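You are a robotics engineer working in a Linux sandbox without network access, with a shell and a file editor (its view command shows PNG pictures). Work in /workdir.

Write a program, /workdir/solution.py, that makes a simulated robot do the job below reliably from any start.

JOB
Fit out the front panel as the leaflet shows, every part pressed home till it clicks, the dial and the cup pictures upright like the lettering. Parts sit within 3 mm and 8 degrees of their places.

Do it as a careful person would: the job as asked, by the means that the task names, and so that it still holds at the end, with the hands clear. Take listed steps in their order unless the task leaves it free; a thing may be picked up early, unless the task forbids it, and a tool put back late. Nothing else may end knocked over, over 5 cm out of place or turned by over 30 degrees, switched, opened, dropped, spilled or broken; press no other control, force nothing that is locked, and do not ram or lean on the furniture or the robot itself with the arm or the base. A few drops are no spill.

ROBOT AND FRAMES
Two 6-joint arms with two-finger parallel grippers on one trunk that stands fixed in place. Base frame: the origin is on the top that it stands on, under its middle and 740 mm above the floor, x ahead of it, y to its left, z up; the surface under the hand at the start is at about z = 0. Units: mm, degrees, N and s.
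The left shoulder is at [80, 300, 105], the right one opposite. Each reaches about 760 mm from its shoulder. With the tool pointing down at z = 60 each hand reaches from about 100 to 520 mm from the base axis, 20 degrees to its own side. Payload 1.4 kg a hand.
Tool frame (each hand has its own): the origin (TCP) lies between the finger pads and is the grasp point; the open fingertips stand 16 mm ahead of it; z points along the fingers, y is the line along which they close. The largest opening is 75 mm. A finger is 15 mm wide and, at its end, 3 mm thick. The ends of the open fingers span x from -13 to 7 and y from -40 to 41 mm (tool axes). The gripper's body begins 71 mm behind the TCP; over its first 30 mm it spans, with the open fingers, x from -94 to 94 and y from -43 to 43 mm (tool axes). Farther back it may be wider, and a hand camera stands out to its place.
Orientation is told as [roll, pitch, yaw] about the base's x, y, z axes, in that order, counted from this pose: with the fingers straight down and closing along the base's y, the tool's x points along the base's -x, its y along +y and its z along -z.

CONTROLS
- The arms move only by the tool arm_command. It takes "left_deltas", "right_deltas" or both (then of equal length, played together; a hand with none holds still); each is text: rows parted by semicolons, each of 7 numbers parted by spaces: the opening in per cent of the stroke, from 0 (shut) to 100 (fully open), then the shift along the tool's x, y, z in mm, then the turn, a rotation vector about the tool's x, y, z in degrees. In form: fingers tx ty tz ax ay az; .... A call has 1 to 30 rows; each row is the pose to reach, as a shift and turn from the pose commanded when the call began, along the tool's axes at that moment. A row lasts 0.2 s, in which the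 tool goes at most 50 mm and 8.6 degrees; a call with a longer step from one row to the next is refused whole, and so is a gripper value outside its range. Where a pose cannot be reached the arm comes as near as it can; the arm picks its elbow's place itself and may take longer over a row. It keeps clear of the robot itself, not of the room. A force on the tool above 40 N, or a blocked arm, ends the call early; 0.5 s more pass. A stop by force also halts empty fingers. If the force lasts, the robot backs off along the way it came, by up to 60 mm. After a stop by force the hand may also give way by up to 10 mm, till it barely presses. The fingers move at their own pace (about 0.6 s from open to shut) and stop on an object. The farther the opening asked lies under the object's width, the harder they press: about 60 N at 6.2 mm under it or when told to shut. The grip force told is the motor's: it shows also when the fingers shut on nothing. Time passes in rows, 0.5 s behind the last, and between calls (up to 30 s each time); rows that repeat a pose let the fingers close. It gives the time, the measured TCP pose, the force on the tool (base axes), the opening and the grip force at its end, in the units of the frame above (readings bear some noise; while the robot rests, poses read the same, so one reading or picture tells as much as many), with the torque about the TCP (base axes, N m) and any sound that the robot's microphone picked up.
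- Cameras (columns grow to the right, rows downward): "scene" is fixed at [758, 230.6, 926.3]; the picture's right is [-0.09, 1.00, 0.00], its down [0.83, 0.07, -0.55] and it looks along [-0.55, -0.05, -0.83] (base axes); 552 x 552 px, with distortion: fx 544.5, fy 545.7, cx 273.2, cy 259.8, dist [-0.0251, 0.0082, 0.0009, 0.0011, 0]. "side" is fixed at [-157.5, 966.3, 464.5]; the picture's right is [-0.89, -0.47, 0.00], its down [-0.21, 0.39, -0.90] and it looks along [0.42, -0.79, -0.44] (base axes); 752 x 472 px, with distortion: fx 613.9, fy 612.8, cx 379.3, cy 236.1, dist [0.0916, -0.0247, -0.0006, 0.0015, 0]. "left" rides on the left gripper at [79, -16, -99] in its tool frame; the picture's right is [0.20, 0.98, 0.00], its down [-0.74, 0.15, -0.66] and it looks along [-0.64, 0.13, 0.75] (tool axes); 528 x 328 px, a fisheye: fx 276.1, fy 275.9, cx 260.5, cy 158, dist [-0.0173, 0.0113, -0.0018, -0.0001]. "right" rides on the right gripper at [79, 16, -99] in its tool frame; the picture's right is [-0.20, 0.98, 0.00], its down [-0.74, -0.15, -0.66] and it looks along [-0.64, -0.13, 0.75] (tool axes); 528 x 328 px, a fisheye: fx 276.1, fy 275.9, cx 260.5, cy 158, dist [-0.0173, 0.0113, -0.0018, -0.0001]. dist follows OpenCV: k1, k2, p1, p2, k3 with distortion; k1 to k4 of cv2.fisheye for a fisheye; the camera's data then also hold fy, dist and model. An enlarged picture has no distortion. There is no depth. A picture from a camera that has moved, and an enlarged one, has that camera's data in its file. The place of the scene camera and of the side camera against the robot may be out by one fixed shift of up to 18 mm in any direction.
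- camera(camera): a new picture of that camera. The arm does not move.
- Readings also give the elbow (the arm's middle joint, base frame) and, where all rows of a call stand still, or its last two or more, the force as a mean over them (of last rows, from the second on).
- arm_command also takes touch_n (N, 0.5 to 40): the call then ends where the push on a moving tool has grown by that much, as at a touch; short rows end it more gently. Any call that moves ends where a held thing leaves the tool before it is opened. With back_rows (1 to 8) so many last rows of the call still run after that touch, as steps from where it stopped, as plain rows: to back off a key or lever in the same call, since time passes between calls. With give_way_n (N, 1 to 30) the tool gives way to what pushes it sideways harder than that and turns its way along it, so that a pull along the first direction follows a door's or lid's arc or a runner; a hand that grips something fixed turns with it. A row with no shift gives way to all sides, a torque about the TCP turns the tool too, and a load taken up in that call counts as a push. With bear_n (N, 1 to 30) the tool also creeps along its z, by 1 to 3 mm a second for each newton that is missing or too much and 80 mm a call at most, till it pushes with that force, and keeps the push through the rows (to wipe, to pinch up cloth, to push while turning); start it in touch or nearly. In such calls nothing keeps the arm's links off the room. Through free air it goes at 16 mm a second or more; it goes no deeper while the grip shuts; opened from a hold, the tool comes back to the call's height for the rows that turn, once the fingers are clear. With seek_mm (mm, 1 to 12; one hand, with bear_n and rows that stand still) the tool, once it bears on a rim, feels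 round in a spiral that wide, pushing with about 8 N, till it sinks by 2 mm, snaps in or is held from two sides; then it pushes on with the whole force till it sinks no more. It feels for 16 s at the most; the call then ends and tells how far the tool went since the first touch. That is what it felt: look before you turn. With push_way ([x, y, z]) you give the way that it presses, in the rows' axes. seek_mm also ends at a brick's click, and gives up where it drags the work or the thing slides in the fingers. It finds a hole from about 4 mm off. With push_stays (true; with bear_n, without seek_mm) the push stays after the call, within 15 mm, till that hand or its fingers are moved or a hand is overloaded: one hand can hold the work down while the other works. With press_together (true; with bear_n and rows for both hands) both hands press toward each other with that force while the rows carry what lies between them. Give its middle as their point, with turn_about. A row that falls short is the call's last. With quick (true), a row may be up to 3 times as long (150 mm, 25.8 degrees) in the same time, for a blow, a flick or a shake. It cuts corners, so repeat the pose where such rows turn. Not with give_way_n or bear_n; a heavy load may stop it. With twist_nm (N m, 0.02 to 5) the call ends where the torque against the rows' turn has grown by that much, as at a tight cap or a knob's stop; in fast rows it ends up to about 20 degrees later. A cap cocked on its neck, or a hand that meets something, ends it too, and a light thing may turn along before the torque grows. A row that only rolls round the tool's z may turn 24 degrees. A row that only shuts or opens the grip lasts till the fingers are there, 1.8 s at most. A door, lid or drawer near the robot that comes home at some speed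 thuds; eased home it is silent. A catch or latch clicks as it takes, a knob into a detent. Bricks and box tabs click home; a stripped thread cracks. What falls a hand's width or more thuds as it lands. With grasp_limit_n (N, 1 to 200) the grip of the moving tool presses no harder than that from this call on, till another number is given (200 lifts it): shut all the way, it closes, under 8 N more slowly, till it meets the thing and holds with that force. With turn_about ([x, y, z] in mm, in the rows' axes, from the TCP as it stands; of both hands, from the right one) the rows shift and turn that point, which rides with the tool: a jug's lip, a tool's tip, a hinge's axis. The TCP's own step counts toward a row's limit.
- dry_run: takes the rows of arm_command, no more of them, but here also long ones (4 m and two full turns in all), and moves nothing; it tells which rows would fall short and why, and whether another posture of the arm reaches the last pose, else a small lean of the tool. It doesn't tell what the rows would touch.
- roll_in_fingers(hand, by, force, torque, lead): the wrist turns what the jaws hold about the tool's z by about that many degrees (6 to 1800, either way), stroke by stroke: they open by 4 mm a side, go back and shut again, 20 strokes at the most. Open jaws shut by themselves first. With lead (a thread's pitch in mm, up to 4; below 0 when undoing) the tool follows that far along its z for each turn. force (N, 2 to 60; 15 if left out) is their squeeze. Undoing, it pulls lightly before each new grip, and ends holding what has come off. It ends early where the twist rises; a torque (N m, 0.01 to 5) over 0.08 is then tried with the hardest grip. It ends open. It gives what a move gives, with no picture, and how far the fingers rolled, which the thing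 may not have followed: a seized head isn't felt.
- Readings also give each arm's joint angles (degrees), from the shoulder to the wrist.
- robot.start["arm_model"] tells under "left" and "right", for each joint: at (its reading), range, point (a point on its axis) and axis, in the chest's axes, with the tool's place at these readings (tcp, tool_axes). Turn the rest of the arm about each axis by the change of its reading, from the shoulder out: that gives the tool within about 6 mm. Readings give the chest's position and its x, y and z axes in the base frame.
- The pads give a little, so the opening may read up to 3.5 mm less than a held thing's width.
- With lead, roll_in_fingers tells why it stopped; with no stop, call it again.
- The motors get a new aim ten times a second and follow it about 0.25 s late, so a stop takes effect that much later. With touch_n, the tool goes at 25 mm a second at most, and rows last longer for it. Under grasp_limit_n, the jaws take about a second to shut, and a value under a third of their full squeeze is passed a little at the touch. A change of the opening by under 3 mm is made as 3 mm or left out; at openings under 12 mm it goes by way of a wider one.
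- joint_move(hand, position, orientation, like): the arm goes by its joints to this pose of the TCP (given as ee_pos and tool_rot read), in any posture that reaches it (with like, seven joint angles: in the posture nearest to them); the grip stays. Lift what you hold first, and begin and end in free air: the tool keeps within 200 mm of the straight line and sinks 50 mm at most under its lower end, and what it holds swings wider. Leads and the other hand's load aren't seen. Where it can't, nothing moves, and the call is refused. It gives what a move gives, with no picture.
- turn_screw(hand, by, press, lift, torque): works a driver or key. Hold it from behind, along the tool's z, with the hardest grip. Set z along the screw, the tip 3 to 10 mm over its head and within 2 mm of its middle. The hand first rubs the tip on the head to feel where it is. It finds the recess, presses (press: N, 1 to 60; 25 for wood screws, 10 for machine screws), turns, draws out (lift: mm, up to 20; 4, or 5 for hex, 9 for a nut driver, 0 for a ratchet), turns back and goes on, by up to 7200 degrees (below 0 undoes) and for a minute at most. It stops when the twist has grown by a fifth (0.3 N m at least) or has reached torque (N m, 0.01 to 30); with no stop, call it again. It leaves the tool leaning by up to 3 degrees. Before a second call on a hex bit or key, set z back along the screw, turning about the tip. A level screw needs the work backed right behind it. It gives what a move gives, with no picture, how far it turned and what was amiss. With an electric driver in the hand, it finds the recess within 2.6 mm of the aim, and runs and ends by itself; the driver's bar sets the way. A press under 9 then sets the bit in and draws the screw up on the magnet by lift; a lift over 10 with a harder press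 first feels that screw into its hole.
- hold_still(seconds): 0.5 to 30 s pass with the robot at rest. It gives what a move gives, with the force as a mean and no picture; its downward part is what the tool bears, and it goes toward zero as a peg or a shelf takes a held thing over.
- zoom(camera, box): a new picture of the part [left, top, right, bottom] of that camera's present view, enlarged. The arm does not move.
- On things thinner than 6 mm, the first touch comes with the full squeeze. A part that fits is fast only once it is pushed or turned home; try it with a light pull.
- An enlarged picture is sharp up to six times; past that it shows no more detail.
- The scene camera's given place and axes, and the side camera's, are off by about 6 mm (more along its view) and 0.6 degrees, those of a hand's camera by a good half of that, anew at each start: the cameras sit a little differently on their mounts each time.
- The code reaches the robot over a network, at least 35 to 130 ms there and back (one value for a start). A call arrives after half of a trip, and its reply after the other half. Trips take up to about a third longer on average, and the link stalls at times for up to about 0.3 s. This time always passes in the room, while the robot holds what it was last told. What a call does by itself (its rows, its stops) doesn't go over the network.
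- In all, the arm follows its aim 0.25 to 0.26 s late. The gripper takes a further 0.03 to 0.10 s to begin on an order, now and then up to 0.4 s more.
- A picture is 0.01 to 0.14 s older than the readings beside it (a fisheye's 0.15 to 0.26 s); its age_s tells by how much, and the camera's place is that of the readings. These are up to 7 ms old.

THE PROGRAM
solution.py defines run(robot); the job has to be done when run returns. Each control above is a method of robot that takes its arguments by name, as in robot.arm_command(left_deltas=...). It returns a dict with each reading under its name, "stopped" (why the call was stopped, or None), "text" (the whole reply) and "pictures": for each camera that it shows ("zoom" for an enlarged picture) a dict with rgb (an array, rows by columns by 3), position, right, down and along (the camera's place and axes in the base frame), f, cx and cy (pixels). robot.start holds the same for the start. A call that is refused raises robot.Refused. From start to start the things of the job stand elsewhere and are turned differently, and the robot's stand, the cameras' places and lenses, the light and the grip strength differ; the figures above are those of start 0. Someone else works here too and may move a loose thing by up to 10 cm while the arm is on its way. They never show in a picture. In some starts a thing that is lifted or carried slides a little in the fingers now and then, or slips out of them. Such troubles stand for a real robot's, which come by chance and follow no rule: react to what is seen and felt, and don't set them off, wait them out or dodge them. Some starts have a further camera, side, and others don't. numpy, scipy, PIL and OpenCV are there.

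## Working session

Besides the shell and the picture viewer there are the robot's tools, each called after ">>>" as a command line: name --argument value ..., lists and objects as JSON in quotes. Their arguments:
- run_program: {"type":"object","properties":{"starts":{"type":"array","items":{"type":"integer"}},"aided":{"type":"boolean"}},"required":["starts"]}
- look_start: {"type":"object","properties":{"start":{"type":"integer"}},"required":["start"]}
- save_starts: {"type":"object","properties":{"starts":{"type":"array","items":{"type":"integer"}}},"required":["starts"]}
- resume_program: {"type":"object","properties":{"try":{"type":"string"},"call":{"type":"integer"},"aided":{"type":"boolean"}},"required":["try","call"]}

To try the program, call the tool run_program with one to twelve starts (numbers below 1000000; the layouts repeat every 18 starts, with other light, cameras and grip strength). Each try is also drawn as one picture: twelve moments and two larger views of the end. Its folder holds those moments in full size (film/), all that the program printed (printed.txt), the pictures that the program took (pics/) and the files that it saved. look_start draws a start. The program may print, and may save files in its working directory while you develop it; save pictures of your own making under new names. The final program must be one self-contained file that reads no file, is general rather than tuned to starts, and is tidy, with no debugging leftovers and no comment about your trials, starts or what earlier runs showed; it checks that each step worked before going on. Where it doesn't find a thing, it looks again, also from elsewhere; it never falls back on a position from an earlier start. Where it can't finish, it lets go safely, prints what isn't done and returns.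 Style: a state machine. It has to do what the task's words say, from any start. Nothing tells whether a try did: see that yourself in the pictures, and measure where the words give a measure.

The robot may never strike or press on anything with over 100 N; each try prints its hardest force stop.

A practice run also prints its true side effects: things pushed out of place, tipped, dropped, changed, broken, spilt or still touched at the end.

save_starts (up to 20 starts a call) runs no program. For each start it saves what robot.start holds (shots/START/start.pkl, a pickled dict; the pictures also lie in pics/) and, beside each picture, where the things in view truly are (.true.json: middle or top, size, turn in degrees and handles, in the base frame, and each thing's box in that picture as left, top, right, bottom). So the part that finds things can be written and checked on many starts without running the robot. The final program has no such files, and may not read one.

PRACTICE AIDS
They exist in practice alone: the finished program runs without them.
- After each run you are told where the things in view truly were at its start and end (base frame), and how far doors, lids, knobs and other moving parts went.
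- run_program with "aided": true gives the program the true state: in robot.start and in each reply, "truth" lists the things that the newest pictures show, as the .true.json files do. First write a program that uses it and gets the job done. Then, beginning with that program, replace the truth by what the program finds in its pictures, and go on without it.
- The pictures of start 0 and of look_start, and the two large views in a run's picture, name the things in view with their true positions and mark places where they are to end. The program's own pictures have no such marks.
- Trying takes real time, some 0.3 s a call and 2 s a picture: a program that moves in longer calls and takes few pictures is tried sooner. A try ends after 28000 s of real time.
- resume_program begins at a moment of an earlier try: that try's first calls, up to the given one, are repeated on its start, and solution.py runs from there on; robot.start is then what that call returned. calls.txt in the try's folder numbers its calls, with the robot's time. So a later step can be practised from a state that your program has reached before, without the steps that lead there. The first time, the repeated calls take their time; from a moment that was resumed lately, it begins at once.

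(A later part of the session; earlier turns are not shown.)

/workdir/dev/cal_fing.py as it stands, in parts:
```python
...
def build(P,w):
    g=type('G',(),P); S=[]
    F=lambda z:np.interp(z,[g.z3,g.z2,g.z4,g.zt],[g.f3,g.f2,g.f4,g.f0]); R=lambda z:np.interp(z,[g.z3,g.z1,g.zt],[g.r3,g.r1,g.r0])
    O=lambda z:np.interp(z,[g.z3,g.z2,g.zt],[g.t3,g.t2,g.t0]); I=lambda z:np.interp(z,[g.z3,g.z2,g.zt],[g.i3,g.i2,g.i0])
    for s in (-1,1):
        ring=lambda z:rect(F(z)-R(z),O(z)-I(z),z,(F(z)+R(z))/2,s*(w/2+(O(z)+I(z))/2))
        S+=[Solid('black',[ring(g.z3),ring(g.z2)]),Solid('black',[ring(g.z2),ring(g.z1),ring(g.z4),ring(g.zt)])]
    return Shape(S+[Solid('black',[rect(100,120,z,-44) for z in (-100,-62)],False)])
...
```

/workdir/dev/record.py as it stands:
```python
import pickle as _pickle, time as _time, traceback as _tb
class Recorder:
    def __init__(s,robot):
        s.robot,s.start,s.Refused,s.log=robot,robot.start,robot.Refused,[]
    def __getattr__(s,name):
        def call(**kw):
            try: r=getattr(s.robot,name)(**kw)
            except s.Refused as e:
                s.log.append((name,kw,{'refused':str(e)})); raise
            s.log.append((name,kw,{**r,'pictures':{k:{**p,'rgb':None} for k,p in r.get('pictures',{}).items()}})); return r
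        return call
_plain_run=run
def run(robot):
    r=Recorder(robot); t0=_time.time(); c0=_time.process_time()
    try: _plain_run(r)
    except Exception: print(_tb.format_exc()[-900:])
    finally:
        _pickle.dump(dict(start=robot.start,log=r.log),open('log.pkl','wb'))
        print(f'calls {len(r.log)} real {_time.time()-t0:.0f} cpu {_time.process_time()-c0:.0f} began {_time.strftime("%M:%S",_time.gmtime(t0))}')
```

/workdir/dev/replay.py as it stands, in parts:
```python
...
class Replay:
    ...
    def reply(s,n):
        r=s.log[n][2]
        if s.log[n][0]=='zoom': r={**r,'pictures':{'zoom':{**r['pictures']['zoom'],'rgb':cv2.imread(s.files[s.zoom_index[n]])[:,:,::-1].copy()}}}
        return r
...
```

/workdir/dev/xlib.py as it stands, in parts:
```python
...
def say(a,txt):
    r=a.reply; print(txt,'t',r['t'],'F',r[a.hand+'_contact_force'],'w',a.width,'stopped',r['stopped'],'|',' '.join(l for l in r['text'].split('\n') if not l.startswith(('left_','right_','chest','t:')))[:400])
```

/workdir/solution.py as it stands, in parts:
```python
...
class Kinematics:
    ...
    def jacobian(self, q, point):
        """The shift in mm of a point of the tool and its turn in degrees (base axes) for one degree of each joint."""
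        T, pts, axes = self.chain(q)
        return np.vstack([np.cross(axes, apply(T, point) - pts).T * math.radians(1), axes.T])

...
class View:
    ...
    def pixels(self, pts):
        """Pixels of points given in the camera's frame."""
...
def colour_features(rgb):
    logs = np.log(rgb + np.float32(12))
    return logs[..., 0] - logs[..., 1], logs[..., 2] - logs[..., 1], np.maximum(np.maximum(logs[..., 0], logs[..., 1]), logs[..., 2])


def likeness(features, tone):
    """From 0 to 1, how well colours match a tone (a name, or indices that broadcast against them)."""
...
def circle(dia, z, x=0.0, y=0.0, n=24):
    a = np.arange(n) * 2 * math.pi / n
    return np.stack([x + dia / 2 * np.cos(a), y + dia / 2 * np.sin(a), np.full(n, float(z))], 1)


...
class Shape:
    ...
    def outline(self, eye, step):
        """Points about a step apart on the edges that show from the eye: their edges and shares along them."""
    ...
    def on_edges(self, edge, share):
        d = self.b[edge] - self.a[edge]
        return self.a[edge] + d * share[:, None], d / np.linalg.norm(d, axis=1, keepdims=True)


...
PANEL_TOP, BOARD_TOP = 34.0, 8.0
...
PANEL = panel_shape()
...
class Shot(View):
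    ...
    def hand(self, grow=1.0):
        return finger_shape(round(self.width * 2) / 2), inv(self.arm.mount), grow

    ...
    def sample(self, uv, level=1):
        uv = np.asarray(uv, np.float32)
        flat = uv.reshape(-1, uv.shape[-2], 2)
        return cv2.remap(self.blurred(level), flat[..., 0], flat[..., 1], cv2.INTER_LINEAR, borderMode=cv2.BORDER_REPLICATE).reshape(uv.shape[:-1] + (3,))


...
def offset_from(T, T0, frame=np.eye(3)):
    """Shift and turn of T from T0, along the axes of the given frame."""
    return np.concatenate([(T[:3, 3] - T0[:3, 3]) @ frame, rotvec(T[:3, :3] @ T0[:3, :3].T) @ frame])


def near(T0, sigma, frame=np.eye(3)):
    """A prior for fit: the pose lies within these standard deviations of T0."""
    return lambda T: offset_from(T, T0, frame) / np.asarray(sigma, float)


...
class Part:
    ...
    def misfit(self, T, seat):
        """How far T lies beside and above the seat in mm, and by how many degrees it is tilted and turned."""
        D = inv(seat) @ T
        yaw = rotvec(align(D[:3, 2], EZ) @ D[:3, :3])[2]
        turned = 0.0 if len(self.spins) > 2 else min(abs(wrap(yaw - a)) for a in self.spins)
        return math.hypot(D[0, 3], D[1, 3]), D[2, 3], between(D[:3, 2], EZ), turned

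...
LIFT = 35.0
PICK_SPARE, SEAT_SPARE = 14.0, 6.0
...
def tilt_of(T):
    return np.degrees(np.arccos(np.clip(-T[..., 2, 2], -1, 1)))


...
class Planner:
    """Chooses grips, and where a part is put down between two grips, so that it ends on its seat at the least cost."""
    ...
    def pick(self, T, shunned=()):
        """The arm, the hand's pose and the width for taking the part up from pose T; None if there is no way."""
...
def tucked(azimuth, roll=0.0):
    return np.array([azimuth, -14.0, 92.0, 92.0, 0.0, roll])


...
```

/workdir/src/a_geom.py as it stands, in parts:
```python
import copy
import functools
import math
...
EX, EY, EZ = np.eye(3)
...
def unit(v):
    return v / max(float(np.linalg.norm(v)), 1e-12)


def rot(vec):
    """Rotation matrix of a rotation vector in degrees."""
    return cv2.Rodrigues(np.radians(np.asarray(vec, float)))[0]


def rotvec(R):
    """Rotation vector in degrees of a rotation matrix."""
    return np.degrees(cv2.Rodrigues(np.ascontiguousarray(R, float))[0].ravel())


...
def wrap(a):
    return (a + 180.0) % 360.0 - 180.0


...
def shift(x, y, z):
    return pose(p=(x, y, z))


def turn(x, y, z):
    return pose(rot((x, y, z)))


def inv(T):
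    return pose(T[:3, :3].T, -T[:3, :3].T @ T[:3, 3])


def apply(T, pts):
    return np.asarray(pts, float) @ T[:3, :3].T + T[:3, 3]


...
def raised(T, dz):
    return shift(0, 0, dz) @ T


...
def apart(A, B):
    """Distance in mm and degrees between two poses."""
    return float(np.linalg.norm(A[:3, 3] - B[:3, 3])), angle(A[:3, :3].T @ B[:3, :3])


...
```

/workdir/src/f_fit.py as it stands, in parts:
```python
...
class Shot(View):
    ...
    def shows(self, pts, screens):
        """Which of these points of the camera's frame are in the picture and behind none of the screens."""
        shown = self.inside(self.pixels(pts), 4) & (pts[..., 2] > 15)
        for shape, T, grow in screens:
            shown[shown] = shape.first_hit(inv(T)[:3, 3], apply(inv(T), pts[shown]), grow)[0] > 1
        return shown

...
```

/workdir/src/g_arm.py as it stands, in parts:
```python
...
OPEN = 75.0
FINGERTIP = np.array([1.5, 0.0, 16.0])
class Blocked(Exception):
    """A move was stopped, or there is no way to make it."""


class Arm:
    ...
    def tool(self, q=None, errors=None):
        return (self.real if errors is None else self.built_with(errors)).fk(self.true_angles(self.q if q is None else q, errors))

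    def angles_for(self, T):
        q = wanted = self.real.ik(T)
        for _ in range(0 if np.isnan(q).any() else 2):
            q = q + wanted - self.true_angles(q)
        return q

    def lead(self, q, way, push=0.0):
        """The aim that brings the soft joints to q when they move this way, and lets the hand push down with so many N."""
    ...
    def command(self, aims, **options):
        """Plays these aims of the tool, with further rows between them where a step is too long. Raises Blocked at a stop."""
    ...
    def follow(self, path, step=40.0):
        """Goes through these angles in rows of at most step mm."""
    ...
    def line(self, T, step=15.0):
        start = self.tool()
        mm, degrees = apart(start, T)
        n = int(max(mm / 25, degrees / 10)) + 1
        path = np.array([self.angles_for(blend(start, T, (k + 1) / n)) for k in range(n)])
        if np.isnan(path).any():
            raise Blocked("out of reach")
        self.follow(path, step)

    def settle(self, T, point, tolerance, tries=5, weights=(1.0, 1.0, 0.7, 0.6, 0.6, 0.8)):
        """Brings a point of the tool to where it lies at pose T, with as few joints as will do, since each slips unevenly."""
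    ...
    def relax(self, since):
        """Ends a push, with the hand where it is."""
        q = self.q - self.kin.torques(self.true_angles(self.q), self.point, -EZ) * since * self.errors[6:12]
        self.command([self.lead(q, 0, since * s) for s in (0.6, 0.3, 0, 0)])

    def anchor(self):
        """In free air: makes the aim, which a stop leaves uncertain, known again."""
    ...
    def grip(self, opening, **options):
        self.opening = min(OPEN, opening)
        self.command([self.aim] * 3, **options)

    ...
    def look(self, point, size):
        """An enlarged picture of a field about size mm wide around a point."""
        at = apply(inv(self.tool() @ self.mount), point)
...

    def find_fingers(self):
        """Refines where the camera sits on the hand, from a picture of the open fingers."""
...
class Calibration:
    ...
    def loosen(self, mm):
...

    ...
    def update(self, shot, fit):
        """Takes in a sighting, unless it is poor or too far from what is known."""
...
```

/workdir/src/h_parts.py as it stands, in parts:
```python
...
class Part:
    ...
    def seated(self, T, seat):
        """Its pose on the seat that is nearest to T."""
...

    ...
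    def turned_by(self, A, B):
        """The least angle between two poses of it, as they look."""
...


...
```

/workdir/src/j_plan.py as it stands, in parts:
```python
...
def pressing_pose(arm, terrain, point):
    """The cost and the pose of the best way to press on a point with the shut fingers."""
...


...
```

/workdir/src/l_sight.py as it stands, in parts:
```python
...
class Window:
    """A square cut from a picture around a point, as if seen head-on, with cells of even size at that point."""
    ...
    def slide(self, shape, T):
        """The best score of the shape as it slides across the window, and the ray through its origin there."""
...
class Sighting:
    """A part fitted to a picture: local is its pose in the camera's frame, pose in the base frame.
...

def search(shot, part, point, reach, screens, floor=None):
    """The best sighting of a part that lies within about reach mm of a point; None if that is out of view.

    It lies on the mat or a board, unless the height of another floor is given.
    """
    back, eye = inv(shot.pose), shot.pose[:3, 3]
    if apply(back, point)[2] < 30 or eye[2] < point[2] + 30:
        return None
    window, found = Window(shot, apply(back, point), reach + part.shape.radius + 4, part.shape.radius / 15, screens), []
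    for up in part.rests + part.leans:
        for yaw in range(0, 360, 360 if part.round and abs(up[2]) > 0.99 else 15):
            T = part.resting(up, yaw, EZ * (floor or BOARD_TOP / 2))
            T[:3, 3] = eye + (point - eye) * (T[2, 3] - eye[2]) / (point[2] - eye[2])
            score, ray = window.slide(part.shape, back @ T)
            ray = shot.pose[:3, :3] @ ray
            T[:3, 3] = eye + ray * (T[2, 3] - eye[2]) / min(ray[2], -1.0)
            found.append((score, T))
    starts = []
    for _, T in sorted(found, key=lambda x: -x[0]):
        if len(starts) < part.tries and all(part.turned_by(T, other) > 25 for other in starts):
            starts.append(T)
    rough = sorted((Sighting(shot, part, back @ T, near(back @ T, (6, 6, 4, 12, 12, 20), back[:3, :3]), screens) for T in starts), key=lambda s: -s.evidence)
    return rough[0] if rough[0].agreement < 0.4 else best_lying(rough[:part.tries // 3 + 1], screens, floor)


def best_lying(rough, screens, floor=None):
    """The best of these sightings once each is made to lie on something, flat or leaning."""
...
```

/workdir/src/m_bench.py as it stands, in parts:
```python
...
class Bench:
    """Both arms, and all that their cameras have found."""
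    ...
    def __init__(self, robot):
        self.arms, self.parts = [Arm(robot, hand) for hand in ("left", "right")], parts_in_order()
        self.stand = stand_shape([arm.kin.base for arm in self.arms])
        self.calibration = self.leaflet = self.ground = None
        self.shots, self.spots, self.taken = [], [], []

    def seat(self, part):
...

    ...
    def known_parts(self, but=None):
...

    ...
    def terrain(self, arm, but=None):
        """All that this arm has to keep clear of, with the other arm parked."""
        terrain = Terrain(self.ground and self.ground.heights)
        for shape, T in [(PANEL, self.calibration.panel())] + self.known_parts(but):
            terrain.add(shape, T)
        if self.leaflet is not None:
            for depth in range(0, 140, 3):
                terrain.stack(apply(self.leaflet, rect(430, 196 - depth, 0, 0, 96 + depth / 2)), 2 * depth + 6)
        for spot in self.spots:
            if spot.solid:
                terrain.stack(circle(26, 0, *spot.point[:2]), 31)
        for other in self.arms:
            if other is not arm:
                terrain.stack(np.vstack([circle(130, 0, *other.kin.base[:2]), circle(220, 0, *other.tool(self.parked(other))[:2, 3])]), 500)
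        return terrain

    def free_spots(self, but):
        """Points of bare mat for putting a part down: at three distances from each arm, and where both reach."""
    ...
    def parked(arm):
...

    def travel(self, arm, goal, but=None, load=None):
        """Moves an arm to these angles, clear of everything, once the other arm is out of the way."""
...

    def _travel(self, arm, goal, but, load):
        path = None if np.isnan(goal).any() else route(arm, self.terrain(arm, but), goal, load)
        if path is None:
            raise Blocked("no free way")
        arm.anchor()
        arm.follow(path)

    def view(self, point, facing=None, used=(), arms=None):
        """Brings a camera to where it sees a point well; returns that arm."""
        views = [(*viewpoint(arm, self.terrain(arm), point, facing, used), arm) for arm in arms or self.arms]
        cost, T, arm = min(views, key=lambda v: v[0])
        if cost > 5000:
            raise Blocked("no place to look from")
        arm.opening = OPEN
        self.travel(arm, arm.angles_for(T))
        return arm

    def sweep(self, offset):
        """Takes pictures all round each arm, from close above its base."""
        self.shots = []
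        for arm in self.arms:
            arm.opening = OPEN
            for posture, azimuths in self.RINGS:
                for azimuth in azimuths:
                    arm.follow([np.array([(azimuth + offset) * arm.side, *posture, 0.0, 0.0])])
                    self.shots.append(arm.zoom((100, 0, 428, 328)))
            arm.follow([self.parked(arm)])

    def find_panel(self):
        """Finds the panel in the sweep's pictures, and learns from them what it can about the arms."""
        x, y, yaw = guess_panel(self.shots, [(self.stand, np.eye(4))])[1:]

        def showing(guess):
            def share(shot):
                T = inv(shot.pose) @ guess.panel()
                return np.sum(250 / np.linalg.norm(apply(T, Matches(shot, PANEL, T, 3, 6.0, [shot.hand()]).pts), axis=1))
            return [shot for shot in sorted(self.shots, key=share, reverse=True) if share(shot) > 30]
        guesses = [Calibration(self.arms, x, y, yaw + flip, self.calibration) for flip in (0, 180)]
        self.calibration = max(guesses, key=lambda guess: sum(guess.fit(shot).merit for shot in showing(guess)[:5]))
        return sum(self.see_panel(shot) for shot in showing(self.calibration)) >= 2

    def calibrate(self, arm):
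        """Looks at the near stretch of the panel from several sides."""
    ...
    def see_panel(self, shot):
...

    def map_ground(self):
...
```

```bash
cd /workdir && python3 - <<'E'
def sub(p,a,b,n=1):
    s=open(p).read(); assert a in s,(p,a); open(p,'w').write(s.replace(a,b) if n==0 else s.replace(a,b,n))
p='src/m_bench.py'
sub(p,'''        for spot in self.spots:
            if spot.solid:
                terrain.stack''','''        unfound = {cue for part in self.parts if part.pose is None for cue in part.cues}
        for spot in self.spots:
            if spot.strength > (0.3 if spot.cue in unfound - {"dark", "white"} else 0.65 if spot.cue == "dark" else 9):
                terrain.stack''')
sub(p,"self.shots, self.spots, self.taken = [], [], []","self.shots, self.spots, self.looks, self.taken = [], [], [], []")
sub(p,'''        self.shots = []
        for arm in self.arms:
            arm.opening = OPEN
''','''        self.shots, self.looks, self.taken = [], [], []
        for arm in self.arms:
            arm.opening = OPEN
            if self.ground:
                self.travel(arm, self.parked(arm))
''')
s=open(p).read()
s+='''

    def sight(self, shot, part, point, reach):
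        """The best sighting of a part near a point: on the bench or, once it has been handled, on the panel."""
        panel, screens = self.calibration.panel(), [shot.hand(), *self.screens(shot, part)]
        beyond = (np.abs(apply(inv(panel), point))[:2] - (220, 55)).max()
        found = []
        if beyond > -reach:
            found.append(search(shot, part, np.append(point[:2], 14), reach, screens + [(PANEL, inv(shot.pose) @ panel, 1)]))
        if beyond < reach and part.handled:
            found.append(search(shot, part, np.append(point[:2], PANEL_TOP + 12), reach, screens, PANEL_TOP))
        return max((s for s in found if s), key=lambda s: (s.good, s.evidence), default=None)

    def make_sure(self, sighting):
        """The pose of a part whose picture wasn't seen, after looks from other sides; None if it isn't that part."""
        part, seen = sighting.part, [sighting]
        eyes = [sighting.shot.pose[:3, 3]]
        for _ in range(3):
            point, face = seen[-1].pose[:3, 3], seen[-1].pose[:3, 2]
            side = unit((face if abs(face[2]) < 0.7 else point - np.mean(eyes, 0)) * (1, 1, 0))
            if any(unit(eye - point) @ side > 0.45 for eye in eyes):
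                side = unit((point - np.mean(eyes, 0)) * (1, 1, 0))
            shot = self.view(point, unit(side + 0.5 * EZ), eyes).look(point, 130)
            eyes.append(shot.pose[:3, 3])
            sighting = self.sight(shot, part, point, 15)
            if sighting and sighting.sure:
                return sighting.pose
            if sighting and sighting.good:
                seen.append(sighting)
            elif len(eyes) - len(seen) > 1:
                return None
        best = max(seen, key=lambda s: s.quality).pose
        return min((best, best @ turn(180, 0, 0)), key=lambda T: max(unit(eye - T[:3, 3]) @ T[:3, 2] for eye in eyes))

    def look_around(self, part, point):
        """The pose of a part that lies at a point or within a hand's width of it; None if it isn't seen there."""
        eyes = []
        for _ in range(3):
            arm = self.view(point, used=eyes)
            shot = arm.look(point, 140)
            eyes.append(shot.pose[:3, 3])
            sighting = self.sight(shot, part, point, 30)
            if not (sighting and sighting.good):
                sighting = self.sight(arm.look(point, 400), part, point, 115)
                if not sighting or sighting.quality < part.least / 2:
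                    continue
                there = sighting.pose[:3, 3]
                sighting = self.sight(self.view(there).look(there, 140), part, there, 30)
            found = sighting and sighting.good and (sighting.pose if sighting.sure else self.make_sure(sighting))
            if isinstance(found, np.ndarray):
                return found
        return None

    def visit_spots(self, part, most):
        """The pose of a part, from looks at so many of the spots that may be it; None if it is at none of them."""
        tried, doubtful = [T[:3, 3] for _, T in self.known_parts(part)], []
        for spot in (spot for spot in self.spots if spot.cue in part.cues):
            if most == 0 or any(math.hypot(*(spot.point - point)[:2]) < 27 for point in tried):
                continue
            tried.append(spot.point)
            most -= 1
            shot = next((shot for point, shot in self.looks if math.hypot(*(spot.point - point)[:2]) < 25), None)
            try:
                shot = shot or self.view(spot.point).look(spot.point, 170)
            except NoWay:
                continue
            self.looks.append((spot.point, shot))
            sighting = self.sight(shot, part, spot.point, 20 + part.shape.radius)
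            if sighting and sighting.quality > part.least / 2 and (sighting.shown < 0.8 or not sighting.good) and sighting.agreement > 0.6:
                there = sighting.pose[:3, 3]
                if np.linalg.norm(there - spot.point) > 25 or sighting.shown < 0.8:
                    sighting = self.sight(self.view(there).look(there, 140), part, there, 25)
            if sighting and sighting.good:
                doubtful.append(sighting)
                found = sighting.pose if sighting.sure else self.make_sure(doubtful.pop()) if sighting.quality > 0.48 else None
                if found is not None:
                    return found
        return next((T for T in map(self.make_sure, sorted(doubtful, key=lambda s: -s.quality)[:3]) if T is not None), None)
'''
s=s.replace('raise Blocked("no free way")','raise NoWay("no free way")').replace('raise Blocked("no place to look from")','raise NoWay("no place to look from")')
open(p,'w').write(s)
sub('src/g_arm.py','''    """A move was stopped, or there is no way to make it."""
''','''    """A move was stopped."""


class NoWay(Blocked):
    """A move wasn't begun, as there is no way to make it."""
''')
sub('src/g_arm.py','''            raise Blocked("out of reach")
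        self.follow''','''            raise NoWay("out of reach")
        self.follow''')
sub('src/l_sight.py','''def search(shot''','''class Hold:
    """A part in the fingers; local is its pose in the tool's frame. Their pads have turned it square to them."""
    DOUBT = np.array([1.2, 0.25, 0.65, 1.0, 4.0, 1.0])
    SCATTER = np.random.default_rng(2).normal(size=(40, 6)) * (2.5, 0, 2.5, 0, 8, 0) * np.linspace(0.7, 3, 40)[:, None]

    def __init__(self, arm, part):
        self.arm, self.part, self.sighting = arm, part, None
        local = inv(arm.tool()) @ part.pose
        bearing = math.degrees(math.atan2(local[1, 1], local[1, 0]))
        nearest, self.width = min(part.pinches, key=lambda pinch: abs(wrap(2 * (pinch[0] - bearing))))
        bearing += 0 if part.round else wrap(2 * (nearest - bearing)) / 2
        R = align(local[:3, :3] @ rot((0, 0, bearing)) @ EX, EY) @ local[:3, :3]
        self.local = self.expected = pose(R, apply(local, EZ * part.anchor) * (1, 0, 1) - R[:, 2] * part.anchor)

    @property
    def firm(self):
        return self.width - 6 < self.arm.width < self.width + 6

    @property
    def pose(self):
        return self.arm.tool() @ self.local

    @property
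    def foot(self):
        return apply(self.local, EZ * self.part.shape.verts[:, 2].min())

    def screen(self):
        return self.part.shape, inv(self.arm.mount) @ self.local, 1.0

    def see(self, shot, screens=()):
        """Finds the part in a picture, also where it has slid in the fingers; tells whether it did."""
        eye = inv(self.arm.mount)

        def fit(start, slack):
            prior = near(eye @ self.expected, self.DOUBT * slack, eye[:3, :3])
            return Sighting(shot, self.part, eye @ start, prior, [shot.hand(0.5), *screens])
        best = fit(self.local, 1.0)
        if not best.sure or self.sighting is None or best.quality < 0.8 * self.sighting.quality:
            for k, step in enumerate(self.SCATTER):
                if k >= 6 and best.sure or best.quality > 0.7:
                    break
                start = pose(rot(step[3:]) @ self.local[:3, :3], self.local[:3, 3] + step[:3])
                best = max(best, fit(start, 1.0 if k < 6 else np.array([4, 2, 6, 3, 8, 3])), key=lambda s: s.evidence)
        if best.good:
            mm, degrees = apart(self.arm.mount @ best.local, self.expected if self.sighting is None else self.local)
            if mm > (4.5 if self.sighting is None else 1.5) or degrees > 12:
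                best = fit(self.arm.mount @ best.local, np.array([4, 2, 6, 3, 8, 3]))
                self.expected = self.arm.mount @ best.local
            self.local, self.sighting = self.arm.mount @ best.local, best
        return best.good

    def lower(self, mm):
        """Takes in that the part is so much lower than it seemed, and so farther along the line of sight."""
        ray = self.local[:3, 3] - self.arm.mount[:3, 3]
        self.local = self.expected = shift(*ray * mm / -(self.arm.tool()[2, :3] @ ray)) @ self.local


def search(shot''')
E
cat > src/n_job.py <<'E'
# --------------------------------------------------------------------------- the state machine
def backed_off(T, mm):
    """A pose of the hand lifted as steeply as it can be between its fingers."""
    return shift(*unit(EZ - T[:3, 1] * T[2, 1]) * mm) @ T


class Job:
    """Each state takes one step, checks it, and returns the next state; the last one returns None."""
    PUSHES = (12, 19, 26, 33)
    HOVER, DIP = 4.0, 6.0

    def __init__(self, robot):
        self.robot, self.bench = robot, Bench(robot)
        self.part = self.arm = self.hold = self.planner = self.goal = self.seat = None
        self.release, self.tries, self.shunned = 0.0, collections.Counter(), []

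    def run(self):
        state = self.survey
        while state:
            try:
                state = state()
            except (Blocked, self.robot.Refused):
                state = self.recover

    def again(self, what, most):
        """Counts a try at something for the present part; tells whether it is still allowed."""
        self.tries[what] += 1
        return self.tries[what] <= most

    # ----- finding everything
    def survey(self):
        bench = self.bench
        for arm in bench.arms:
            arm.anchor()
            arm.follow([tucked(0), bench.parked(arm)])
            for azimuth in (70, 40, 10):
                if arm.find_fingers():
                    break
                arm.follow([tucked(azimuth * arm.side)])
        for offset in (0, 15, -15):
            bench.sweep(offset)
            if bench.find_panel():
                bench.map_ground()
                for arm in bench.arms:
                    bench.calibrate(arm)
                bench.map_ground()
                return self.take_stock
        return self.finish

    def take_stock(self):
        """Finds the parts, those first that can't be taken for others."""
        parts = self.bench.parts
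        for part in parts[::-1]:
            if part.pose is None:
                part.pose = self.bench.visit_spots(part, 9)
        knobs = parts[-2:]
        if all(knob.pose is not None for knob in knobs):
            ways = (knobs[0].pose - knobs[1].pose)[:3, 3], (self.bench.seat(knobs[0]) - self.bench.seat(knobs[1]))[:3, 3]
            if ways[0] @ ways[1] < 0:
                knobs[0].pose, knobs[1].pose = knobs[1].pose, knobs[0].pose
        self.bench.map_ground()
        return self.next_part

    def next_part(self):
        self.part = next((part for part in self.bench.parts if not part.home), None)
        self.tries.clear()
        self.shunned = []
        return self.finish if self.part is None else self.seek if self.part.pose is None else self.approach

    def seek(self):
        """Looks for the part around its last place, then all over the bench."""
        bench, part = self.bench, self.part
        last, part.pose = part.pose, None
        if last is not None:
            part.pose = bench.look_around(part, last[:3, 3])
        while part.pose is None and self.again("sweep", 3):
            bench.sweep(17 - 11 * self.tries["sweep"] % 30)
            bench.map_ground()
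            part.pose = bench.visit_spots(part, 10 * self.tries["sweep"])
        return self.finish if part.pose is None else self.approach

    # ----- taking a part up
    def plan(self):
        bench, part = self.bench, self.part
        self.planner = Planner(part, bench.seat(part), {arm: bench.terrain(arm, part) for arm in bench.arms}, bench.free_spots(part))

    def approach(self):
        """Brings the open hand over the part and finds it anew from there."""
        bench, part = self.bench, self.part
        if not self.again("approach", 24):
            return self.finish
        self.plan()
        choice = self.planner.pick(part.pose, self.shunned)
        for _ in range(3):
            if choice is None:
                return self.seek if self.again("no grip", 2) else self.finish
            self.arm, self.goal, self.arm.opening = choice
            bench.travel(self.arm, self.arm.angles_for(backed_off(self.goal, LIFT)))
            found = bench.sight_again(self.arm.look(part.pose[:3, 3], 120), part)
            if found is None:
                return self.seek
            part.pose = found
            choice = self.planner.pick(found, self.shunned, self.goal)
            if choice and choice[0] is self.arm and np.less(apart(choice[1], self.goal), (12, 20)).all():
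                _, self.goal, self.arm.opening = choice
                return self.grasp
        return self.approach

    def grasp(self):
        arm, part = self.arm, self.part
        self.shunned.append((arm, self.goal))
        arm.line(backed_off(self.goal, 22))
        arm.settle(backed_off(self.goal, 22), FINGERTIP, 2.0, 2)
        arm.line(self.goal, 8.0)
        arm.settle(self.goal, FINGERTIP, 1.3, 3)
        hold, opening = Hold(arm, part), arm.opening
        arm.grip(0)
        part.handled = True
        if not hold.firm:
            arm.grip(opening)
            arm.line(backed_off(arm.tool(), LIFT))
            return self.seek
        self.hold, arm.load, arm.point = hold, part.weight, hold.local[:3, 3]
        arm.line(raised(arm.tool(), LIFT))
        if not hold.firm:
            return self.recover
        self.shunned.pop()
        hold.see(arm.look(hold.pose[:3, 3], 120))
        self.tries["miss"] = self.tries["carry"] = 0
        return self.carry

    def carry(self):
        """Takes the part over its seat, or over a free spot where it needs another grip."""
        bench, arm, part, hold = self.bench, self.arm, self.part, self.hold
        may_seat = hold.sighting is not None and hold.sighting.sure and self.again("carry", 5) and self.tries["miss"] < 6
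        choice = self.planner.carry(arm, inv(hold.local), hold.width, may_seat)
        if choice is None:
            self.goal = pose(arm.tool()[:3, :3], part.pose[:3, 3] + 3 * EZ) @ shift(*-hold.local[:3, 3])
            self.shunned.append((arm, self.goal))
            choice = "stop", self.goal, 0.0
        kind, self.goal, self.release = choice
        bench.travel(arm, arm.angles_for(raised(self.goal, part.entry + 22 if kind == "seat" else LIFT)), part, hold.local[:3, 3])
        return self.recover if not hold.firm else self.align if kind == "seat" else self.set_down

    def set_down(self):
        bench, arm, part, hold = self.bench, self.arm, self.part, self.hold
        point = (self.goal @ hold.local)[:3, 3]
        shot = arm.look(point, 170)
        before = hold.local
        hold.see(shot)
        if not bench.bare(shot, point, [hold.screen()]) and self.again("spot", 3):
            bench.taken.append(point)
            self.plan()
            return self.carry
        if not np.less(apart(before, hold.local), (3, 8)).all() and self.again("slid", 4):
            return self.carry
        arm.line(raised(self.goal, 8))
        arm.line(self.goal, 4.0)
        arm.settle(self.goal, hold.local[:3, 3], 1.5, 2)
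        self.let_go(PICK_SPARE)
        return self.seek

    def let_go(self, spare):
        arm, hold = self.arm, self.hold
        self.part.pose, self.hold, arm.load = hold.pose, None, 0.0
        arm.command([arm.lead(arm.q, 0)] * 2)
        arm.grip(arm.width + spare + 1)
        arm.line(backed_off(arm.tool(), 12), 5.0)
        arm.line(raised(arm.tool(), LIFT - 12))

    # ----- fitting it
    def measure(self, learn=False):
        """Finds the seat, and the part if it is held, in one picture; tells whether both were seen."""
        bench, arm, part, hold = self.bench, self.arm, self.part, self.hold
        shot = arm.look(bench.seat(part)[:3, 3] + 10 * EZ, 170)
        screens = bench.screens(shot, part)
        seen = hold is None or hold.see(shot, [*screens, (PANEL, inv(shot.pose) @ bench.calibration.panel(), -1.0)])
        fit = bench.calibration.fit(shot, screens + [hold.screen() if hold else (part.shape, inv(shot.pose) @ part.pose, 2.0)])
        if learn and not arm.load:
            bench.calibration.update(shot, fit)
        self.seat = shot.pose @ fit.T @ part.seat if fit.support > 0.6 and fit.count > 25 else None
        return shot if seen and self.seat is not None else None

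    def hand_for(self, height):
        """The pose of the hand with the part at this height over its seat."""
        return raised(self.part.seated(self.hold.pose, self.seat), height) @ inv(self.hold.local)

    def dipped(self, q, mm):
        """These angles with the hand lowered by the shoulder alone, which leaves the other joints at rest in their friction."""
        return q + np.eye(6)[1] * mm / -self.arm.kin.jacobian(q, self.hold.foot)[2, 1]

    def align(self):
        """Brings the part close over its seat, till a picture shows it in line."""
        arm, part, hold = self.arm, self.part, self.hold
        for k in range(8):
            before = hold.local
            if not self.measure(k == 0):
                return self.find_panel if self.seat is None else self.mistrust
            if not np.less(apart(before, hold.local), (3, 8)).all():
                arm.line(raised(arm.tool(), 15 * (k > 0)))
                return self.carry
            entry = arm.angles_for(self.hand_for(part.entry))
            if np.isnan(entry).any():
                return self.mistrust
            hover = arm.tool(self.dipped(entry, -self.HOVER))
            miss = offset_from(hover @ shift(*hold.foot), arm.tool() @ shift(*hold.foot))
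            if k and math.hypot(*miss[:2]) < 0.45 + 0.15 * k and abs(miss[2]) < 2.5 and np.linalg.norm(miss[3:]) < 1.8 + 0.3 * k:
                return self.insert
            if np.linalg.norm(miss[:3]) > 6:
                arm.line(hover, 8.0)
            arm.settle(hover, hold.foot, 0.45, 4, (1.0, 1.0, 0.3, 0.3, 0.3, 0.4))
        return self.insert

    def mistrust(self):
        self.hold.sighting = None
        self.arm.line(raised(self.arm.tool(), 20))
        self.hold.see(self.arm.look(self.hold.pose[:3, 3], 120))
        self.tries["carry"] += 1
        return self.carry

    def height(self):
        return (inv(self.seat) @ self.hold.pose)[2, 3]

    def insert(self):
        """Dips the part into its seat and pushes it home as far as the fingers can go along."""
        arm, part, hold = self.arm, self.part, self.hold
        hover = arm.q
        arm.follow([self.dipped(hover, self.height() - part.entry + self.DIP)], 2.0)
        if self.height() < part.entry - 2.5 or part.entry < 10:
            arm.point, clicks = hold.local[:3, 3], arm.clicks
            arm.line(self.hand_for(max(self.release, min(4.0, self.height()))), 4.0)
            push = self.push(arm.angles_for(self.hand_for(self.release)), self.PUSHES if self.release < 2.5 else (4,))
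            part.clicked = arm.clicks > clicks
            arm.relax(push)
            if part.clicked or not self.measure() or self.height() < max(part.entry - 2.5, 0):
                self.let_go(SEAT_SPARE)
                return self.check
        if self.measure():
            hold.lower(float(np.clip(0.7 * (self.height() - part.entry), -2.5, 2.5)))
        arm.follow([self.dipped(hover, -2.0)], 4.0)
        return self.align if self.again("miss", 5) else self.mistrust

    def push(self, q, forces):
        """Pushes down harder step by step till something clicks; returns the last force."""
        arm, clicks, last = self.arm, self.arm.clicks, 0
        for force in forces:
            arm.press(q, force, last)
            last = force
            if arm.clicks > clicks or np.linalg.norm(arm.reply[arm.hand + "_contact_force"]) > 32:
                break
        return last

    def check(self):
        """Looks how the part sits on the panel."""
        bench, part = self.bench, self.part
        for k in range(3):
            if k:
                self.arm = bench.view(bench.seat(part)[:3, 3], used=[(self.arm.tool() @ self.arm.mount)[:3, 3]])
            shot = self.measure()
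            sighting = shot and bench.sight_seated(shot, part, self.seat)
            if sighting and sighting.sure:
                break
        else:
            part.clicked = False
            return self.seek
        part.pose = sighting.pose
        beside, above, tilted, turned = part.misfit(part.pose, self.seat)
        if part.clicked and beside < 3.5 and above < 4 and max(tilted, turned) < 8:
            part.home = True
            return self.next_part
        if beside < 5 and above < part.entry - 1 and tilted < 22 and turned < 8 and self.again("press", 4):
            return self.press
        part.clicked = False
        return self.approach

    def press(self):
        """Presses the part home with the shut fingers."""
        bench, part = self.bench, self.part
        top = apply(bench.seat(part), EZ * part.top)
        cost, T, arm = min(((*pressing_pose(arm, bench.terrain(arm, part), top), arm) for arm in bench.arms),
                           key=lambda x: x[0] + 2 * (x[2] is not self.arm))
        if not np.isfinite(cost):
            return self.approach
        self.arm, above, arm.opening = arm, part.misfit(part.pose, self.seat)[1], 0.0
        bench.travel(arm, arm.angles_for(raised(T, above + 22)))
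        if not self.measure():
            return self.find_panel
        T = shift(*apply(self.seat, EZ * part.top) - top) @ T
        arm.line(raised(T, above + 4), 8.0)
        arm.settle(raised(T, above + 4), FINGERTIP, 0.8, 3, (1.0, 1.0, 0.3, 0.2, 0.2, 0.1))
        arm.line(raised(T, min(above, 3.0)), 3.0)
        arm.point, clicks = FINGERTIP, arm.clicks
        push = self.push(arm.angles_for(T), self.PUSHES)
        part.clicked = part.clicked or arm.clicks > clicks
        arm.relax(push)
        arm.line(raised(T, 12), 6.0)
        arm.opening = OPEN
        arm.line(raised(T, 40))
        return self.check

    # ----- troubles
    def find_panel(self):
        """Looks for the panel again from higher up, then all round."""
        bench, arm = self.bench, self.arm
        if not self.again("panel", 3):
            return self.finish
        arm.line(raised(arm.tool(), 25))
        bench.calibration.loosen(10)
        if bench.see_panel(arm.look(bench.seat(self.part)[:3, 3], 400)):
            self.plan()
            return self.carry if self.hold else self.check
        if self.hold:
            self.hold.sighting = None
            return self.carry
        bench.sweep(0)
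        return self.check if bench.find_panel() else self.finish

    def recover(self):
        """After a stop or a lost part: lifts the hand clear and goes on from what is still known."""
        bench = self.bench
        if not self.again("trouble", 12):
            return self.finish if self.tries["trouble"] < 16 else None
        if self.hold and not self.hold.firm:
            self.part.pose, self.hold, self.arm.load = self.hold.pose, None, 0.0
        for arm in bench.arms:
            if not arm.anchored or arm is self.arm:
                arm.command([raised(arm.aim, 15), raised(arm.aim, 30)])
                arm.anchor()
        if self.part is None:
            return self.take_stock if bench.ground else self.survey
        if self.hold:
            self.hold.see(self.arm.look(self.hold.pose[:3, 3], 120))
            return self.carry
        return self.seek

    def finish(self):
        """Puts down what is held, brings the hands clear, and tells what isn't done."""
        if self.hold and self.again("put away", 2):
            self.hold.sighting, self.tries["approach"] = None, 99
            return self.carry
        for arm in self.bench.arms if self.bench.ground else ():
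            arm.opening = OPEN
            self.bench.travel(arm, self.bench.parked(arm))
        undone = [part.name for part in self.bench.parts if not part.home]
        print("Not fitted: " + ", ".join(undone) if undone else "All parts are fitted.")
        return None


def run(robot):
    Job(robot).run()
E
python3 - <<'E'
def sub(p,a,b,n=1):
    s=open(p).read(); assert a in s,(p,a); open(p,'w').write(s.replace(a,b) if n==0 else s.replace(a,b,n))
sub('/workdir/src/a_geom.py','import copy\n','import collections\nimport copy\n')
p='/workdir/src/m_bench.py'
sub(p,'''    def make_sure(self''','''    def sight_again(self, shot, part):
        """The pose of a part that should lie about where it was last seen; None if it doesn't."""
        back, point = inv(shot.pose), part.pose[:3, 3]
        screens = [shot.hand(), (PANEL, back @ self.calibration.panel(), 0.5), *self.screens(shot, part)]
        window = Window(shot, apply(back, point), part.shape.radius + 16, part.shape.radius / 15, screens)
        ray = shot.pose[:3, :3] @ window.slide(part.shape, back @ part.pose)[1]
        start = back @ pose(part.pose[:3, :3], shot.pose[:3, 3] + ray * (point[2] - shot.pose[2, 3]) / min(ray[2], -1.0))
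        sighting = Sighting(shot, part, start, near(start, (4, 4, 1.5, 4, 4, 10), back[:3, :3]), screens)
        if sighting.good and apply(part.pose, part.shape.verts)[:, 2].min() < 15 and point[2] < PANEL_TOP:
            sighting = best_lying([sighting], screens)
        if sighting.quality < 1.5 * part.least:
            sighting = max(sighting, self.sight(shot, part, point, 25) or sighting, key=lambda s: s.evidence)
        same = sighting.sure or part.turned_by(sighting.pose, part.pose) < 20
        return sighting.pose if sighting.good and same else None

    def sight_seated(self, shot, part, seat):
        """The best sighting of a part that stands in its seat, or has begun to."""
        back = inv(shot.pose)
        screens = [shot.hand(), (PANEL, back @ seat @ inv(part.seat), 0.3), *self.screens(shot, part)]
        home, best = part.seated(part.pose, seat), None
        for start in [raised(home, z) for z in np.arange(0, part.entry, 3.0)] + [part.pose]:
            sighting = Sighting(shot, part, back @ start, near(back @ start, (0.5, 0.5, 3, 3, 3, 6), back[:3, :3]), screens)
            best = sighting if best is None or sighting.evidence > best.evidence else best
            if best.quality > 0.7:
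                break
        return best

    def bare(self, shot, point, screens):
        """Whether a picture shows only mat around a point."""
        pts = apply(inv(shot.pose), np.vstack([circle(dia, 0, *point[:2]) for dia in (14, 28, 42, 56)]))
        pts = pts[shot.shows(pts, [shot.hand(3), *((shape, T, 3) for shape, T, _ in screens)])]
        return len(pts) < 10 or np.mean(likeness(colour_features(shot.sample(shot.pixels(pts))), "mat") < 0.15) < 0.12

    def make_sure(self''')
E
cat > dev/debug.py <<'E'
# dev only: writes debug.txt and overlay pictures
import os as _os
np.set_printoptions(precision=1,suppress=True,linewidth=200)
_LOG=[]; _N=[0]; _JOB=[None]; _PICS=[True]
def _say(*a):
    j=_JOB[0]; n=len(j.robot.log) if isinstance(getattr(j.robot,'__dict__',{}).get('log'),list) and 'n' not in j.robot.__dict__ else j.robot.n
    _LOG.append(f'{n} '+' '.join(f'{x:.2f}' if isinstance(x,float) else str(x) for x in a))
    if _PICS[0]: open('debug.txt','a').write(_LOG[-1]+'\n')
def _snap(shot,items,txt):
    if not _PICS[0]: return ''
    im=shot.rgb[:,:,::-1].copy()
    for shape,T in items:
        e,s=shape.outline(inv(T)[:3,3],1.3); P=apply(T,shape.on_edges(e,s)[0]); P=P[P[:,2]>10]
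        for u in shot.pixels(P):
            if abs(u).max()<3000: cv2.circle(im,(int(u[0]*16),int(u[1]*16)),11,(255,0,255),-1,cv2.LINE_AA,4)
    _N[0]+=1; txt=f'v{_N[0]} {txt}'
    cv2.putText(im,txt,(3,18),0,.65,(0,0,0),3); cv2.putText(im,txt,(3,18),0,.65,(0,255,255),1)
    _os.makedirs('v',exist_ok=True); cv2.imwrite(f'v{_N[0]:03d}.jpg',im,[cv2.IMWRITE_JPEG_QUALITY,88]); return f'v{_N[0]}'
def _q(s): return 'None' if not s else f's{s.fit.support:.2f} a{s.agreement:.2f} q{s.quality:.2f} sh{s.shown:.1f}'
def _wrap(cls,name,after):
    f=getattr(cls,name)
    def g(self,*a,**k):
        r=f(self,*a,**k); after(self,r,*a,**k); return r
    g.__name__=name; setattr(cls,name,g)
def _run(self):
    _JOB[0]=self; state=self.survey
    while state:
        _say('==',state.__name__,self.part.name if self.part else '',self.arm.hand if self.arm else '','t',self.bench.arms[0].reply['t'] if not self.arm else self.arm.reply['t'])
        try: state=state()
        except (Blocked,self.robot.Refused) as e:
            _say('!!',type(e).__name__,str(e)[:230]); state=self.recover
Job.run=_run
def _sight(b,r,shot,part,point,reach):
    _say('  sight',part.name,point,_q(r),*([r.pose[:3,3],'up',r.pose[2,:3],'flat',r.flat,_snap(shot,[(part.shape,r.local)],part.name+' '+_q(r))] if r else []))
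_wrap(Bench,'sight',_sight)
_wrap(Bench,'sight_again',lambda b,r,shot,part:_say('  again',*(['None'] if r is None else [r[:3,3],'moved',offset_from(r,part.pose)]),_snap(shot,[(part.shape,inv(shot.pose)@(part.pose if r is None else r))],'again')))
_wrap(Bench,'sight_seated',lambda b,r,shot,part,seat:_say('  seated',_q(r),np.array(part.misfit(r.pose,seat)),(inv(seat)@r.pose)[:3,3],'clicked',part.clicked,_snap(shot,[(part.shape,r.local)],'seated '+_q(r))))
_wrap(Bench,'bare',lambda b,r,*a:_say('  bare',r))
_wrap(Bench,'find_panel',lambda b,r:_say('  panel',r,b.calibration.place))
def _see(h,r,shot,screens=()):
    if not screens: _say('  hold',r,_q(h.sighting),'w',h.arm.width,'off',offset_from(h.local,h.expected),'at',h.local[:3,3],_snap(shot,[(h.part.shape,inv(h.arm.mount)@h.local)],'hold '+_q(h.sighting)))
_wrap(Hold,'see',_see)
_wrap(Hold,'lower',lambda h,r,mm:_say('  lower',mm))
_fit=[None,None]
def _cfit(c,r,shot,screens=()): _fit[:]=r,shot
_wrap(Calibration,'fit',_cfit)
def _measure(j,r,learn=False):
    f,shot=_fit; h=j.hold; t=[f'  measure p{f.support:.2f}/{f.count}']
    if h and j.seat is not None:
        D=inv(j.part.seated(h.pose,j.seat)); t+=[_q(h.sighting),'foot',apply(inv(j.seat)@j.arm.tool(),h.foot)-EZ*j.part.shape.verts[:,2].min(),'rot',rotvec((D@h.pose)[:3,:3]),'at',h.local[:3,3]]
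    if j.seat is not None: t+=['cal',(j.seat-j.bench.seat(j.part))[:3,3]]
    _say(*t,_snap(shot,[(PANEL,f.T)]+([h.screen()[:2]] if h else []),'measure'))
_wrap(Job,'measure',_measure)
def _press(a,r,q,n,since=0):
    j=_JOB[0]; rel=apply(inv(j.seat),(j.hold.pose if j.hold else a.tool()@shift(*FINGERTIP))[:3,3])
    _say('  press',n,'F',np.array(a.reply[a.hand+'_contact_force']),'enc',rel,'clicks',a.clicks,'w',a.width,*[l for l in a.reply['text'].splitlines() if 'heard' in l or 'leant' in l])
_wrap(Arm,'press',_press)
_wrap(Arm,'settle',lambda a,r,*x,**k:_say('  settle',r))
def _take(a,r,reply):
    if _JOB[0]:
        for l in reply['text'].splitlines():
            if 'heard' in l or 'leant' in l: _say('  ##',l[:160])
_wrap(Arm,'take',_take)
_h=Job.height
def _height(j):
    r=_h(j); _say('  height',r); return r
Job.height=_height
_wrap(Planner,'pick',lambda p,r,*a:_say('  pick',*(['None'] if r is None else [r[0].hand,'tilt',float(tilt_of(r[1])),'y',float(r[1][2,1]),r[1][:3,3],'open',float(r[2])])))
_wrap(Planner,'carry',lambda p,r,*a:_say('  plan',*(['None'] if r is None else [r[0],'tilt',float(tilt_of(r[1])),r[1][:3,3],'rel',r[2]])))
E
sed -i 's/_os.makedirs(.v.,exist_ok=True); //' dev/debug.py
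cat > dev/mk.sh <<'E'
#!/bin/sh
cd /workdir && python3 dev/build.py z dev/debug.py dev/record.py && python3 -c "import ast;ast.parse(open('solution.py').read())" && wc -l solution.py
E
chmod +x dev/mk.sh; dev/mk.sh; python3 -m pyflakes solution.py 2>/dev/null | head
```

```text
2454 solution.py
```

>>> run_program --starts '[0,5,14]'

```text
start 0: the program ran to its end; ended at 1092 s after 589 calls; force stops 0; side effects: none; picture: runs/016_start0/film.png
truly, at the start (base frame, mm): front panel middle [240.0, 197.0, 27.0], turned -100.0 degrees; white button cap middle [347.0, 525.0, 9.0], turned -179.0 degrees; yellow button cap middle [183.0, 482.0, 9.0], turned 22.0 degrees; green button cap middle [137.0, 468.0, 9.0], turned -48.0 degrees; blue button cap middle [387.0, 444.0, 17.0], turned -58.0 degrees; red button cap middle [255.0, 596.0, 9.0], turned -142.0 degrees; panel gauge middle [478.0, -80.0, 26.0], turned 160.0 degrees; green pilot lens middle [418.0, 366.0, 16.0], turned -168.0 degrees; orange pilot lens middle [395.0, 166.0, 9.0], turned -135.0 degrees; mains rocker middle [440.0, 191.0, 13.0], turned -20.0 degrees; walnut knob middle [134.0, 555.0, 14.0], turned 31.0 degrees; walnut knob middle [201.0, -111.0, 14.0], turned 123.0 degrees; kitting board middle [405.0, 355.0, 4.0], turned -90.0 degrees; leaflet middle [611.0, 232.0, 133.0], turned -89.0 degrees; brass union nut middle [584.0, -297.0, 12.0], turned -91.0 degrees; brass union nut middle [584.0, -330.0, 12.0], turned -15.0 degrees
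truly, at the end (base frame, mm): front panel middle [240.0, 197.0, 27.0], turned -100.0 degrees; white button cap middle [252.0, 263.0, 43.0], turned -100.0 degrees; yellow button cap middle [247.0, 232.0, 43.0], turned -100.0 degrees; green button cap middle [241.0, 202.0, 43.0], turned -100.0 degrees; blue button cap middle [236.0, 171.0, 43.0], turned -100.0 degrees; red button cap middle [230.0, 141.0, 43.0], turned 80.0 degrees; panel gauge middle [262.0, 320.0, 28.0], turned -100.0 degrees; green pilot lens middle [418.0, 366.0, 16.0], turned -168.0 degrees; orange pilot lens middle [395.0, 166.0, 9.0], turned -135.0 degrees; mains rocker middle [440.0, 191.0, 13.0], turned -20.0 degrees; walnut knob middle [167.0, 607.0, 14.0], turned 27.0 degrees; walnut knob middle [201.0, -111.0, 14.0], turned 123.0 degrees; kitting board middle [405.0, 355.0, 4.0], turned -90.0 degrees; cam ring middle [243.0, -853.0, 19.0], turned -55.0 degrees
Not fitted: gauge, orange lens, green lens, rocker, steam knob, water knob
calls 589 real 977 cpu 225 began 33:21

start 5: the program ran to its end; ended at 992 s after 562 calls; force stops 0; side effects: none; picture: runs/016_start5/film.png
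truly, at the start (base frame, mm): front panel middle [266.0, -59.0, 27.0], turned -92.0 degrees; white button cap middle [329.0, 217.0, 9.0], turned -139.0 degrees; yellow button cap middle [482.0, -80.0, 9.0], turned -3.0 degrees; green button cap middle [368.0, 160.0, 17.0], turned -126.0 degrees; blue button cap middle [510.0, -184.0, 9.0], turned -107.0 degrees; red button cap middle [422.0, 156.0, 17.0], turned 90.0 degrees; panel gauge middle [473.0, -372.0, 22.0], turned 101.0 degrees; green pilot lens middle [486.0, 120.0, 8.0], turned 75.0 degrees; orange pilot lens middle [160.0, -326.0, 8.0], turned -38.0 degrees; mains rocker middle [286.0, -413.0, 13.0], turned 37.0 degrees; walnut knob middle [119.0, 179.0, 14.0], turned 60.0 degrees; walnut knob middle [221.0, -320.0, 14.0], turned -6.0 degrees; kitting board middle [405.0, -255.0, 15.0], turned -90.0 degrees; kitting board middle [405.0, 55.0, 4.0], turned -90.0 degrees; leaflet middle [645.0, -153.0, 133.0], turned -90.0 degrees; brass union nut middle [584.0, -597.0, 12.0], turned -91.0 degrees
truly, at the end (base frame, mm): front panel middle [266.0, -59.0, 27.0], turned -92.0 degrees; white button cap middle [268.0, 8.0, 43.0], turned -92.0 degrees; yellow button cap middle [267.0, -23.0, 43.0], turned -92.0 degrees; green button cap middle [266.0, -54.0, 43.0], turned -92.0 degrees; blue button cap middle [265.0, -85.0, 43.0], turned -92.0 degrees; red button cap middle [264.0, -116.0, 43.0], turned 88.0 degrees; panel gauge middle [270.0, 66.0, 28.0], turned -92.0 degrees; green pilot lens middle [486.0, 120.0, 8.0], turned 75.0 degrees; orange pilot lens middle [160.0, -326.0, 8.0], turned -38.0 degrees; mains rocker middle [286.0, -413.0, 13.0], turned 37.0 degrees; walnut knob middle [119.0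, 179.0, 14.0], turned 60.0 degrees; walnut knob middle [221.0, -320.0, 14.0], turned -6.0 degrees; kitting board middle [405.0, 55.0, 4.0], turned -90.0 degrees
calls 562 real 921 cpu 161 began 33:21

start 14: the program ran to its end; ended at 625 s after 377 calls; force stops 0; side effects: none; picture: runs/016_start14/film.png
truly, at the start (base frame, mm): front panel middle [217.0, -26.0, 27.0], turned -84.0 degrees; white button cap middle [501.0, 164.0, 9.0], turned -25.0 degrees; yellow button cap middle [270.0, 258.0, 9.0], turned 171.0 degrees; green button cap middle [438.0, 219.0, 17.0], turned 20.0 degrees; blue button cap middle [394.0, 163.0, 17.0], turned -66.0 degrees; red button cap middle [374.0, 275.0, 17.0], turned 85.0 degrees; panel gauge middle [366.0, -133.0, 26.0], turned 159.0 degrees; green pilot lens middle [479.0, -214.0, 8.0], turned -6.0 degrees; orange pilot lens middle [502.0, -140.0, 8.0], turned 29.0 degrees; mains rocker middle [500.0, -287.0, 13.0], turned -50.0 degrees; walnut knob middle [211.0, 325.0, 14.0], turned -163.0 degrees; walnut knob middle [197.0, -372.0, 14.0], turned 109.0 degrees; kitting board middle [405.0, 155.0, 4.0], turned -90.0 degrees; kitting board middle [381.0, -124.0, 15.0], turned -82.0 degrees; brass union nut middle [584.0, -563.0, 12.0], turned 131.0 degrees; parts bin middle [640.0, -530.0, 30.0], turned -90.0 degrees
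truly, at the end (base frame, mm): front panel middle [216.0, -26.0, 27.0], turned -84.0 degrees; white button cap middle [209.0, 40.0, 43.0], turned -84.0 degrees; yellow button cap middle [212.0, 9.0, 43.0], turned -84.0 degrees; green button cap middle [216.0, -21.0, 43.0], turned -84.0 degrees; blue button cap middle [219.0, -52.0, 43.0], turned -84.0 degrees; red button cap middle [223.0, -83.0, 43.0], turned 96.0 degrees; panel gauge middle [203.0, 98.0, 28.0], turned -84.0 degrees; green pilot lens middle [479.0, -214.0, 8.0], turned -6.0 degrees; orange pilot lens middle [502.0, -140.0, 8.0], turned 29.0 degrees; mains rocker middle [500.0, -287.0, 13.0], turned -50.0 degrees; walnut knob middle [211.0, 325.0, 14.0], turned -163.0 degrees; walnut knob middle [197.0, -372.0, 14.0], turned 109.0 degrees
Not fitted: gauge, orange lens, green lens, rocker, steam knob, water knob
calls 377 real 558 cpu 92 began 33:21
```

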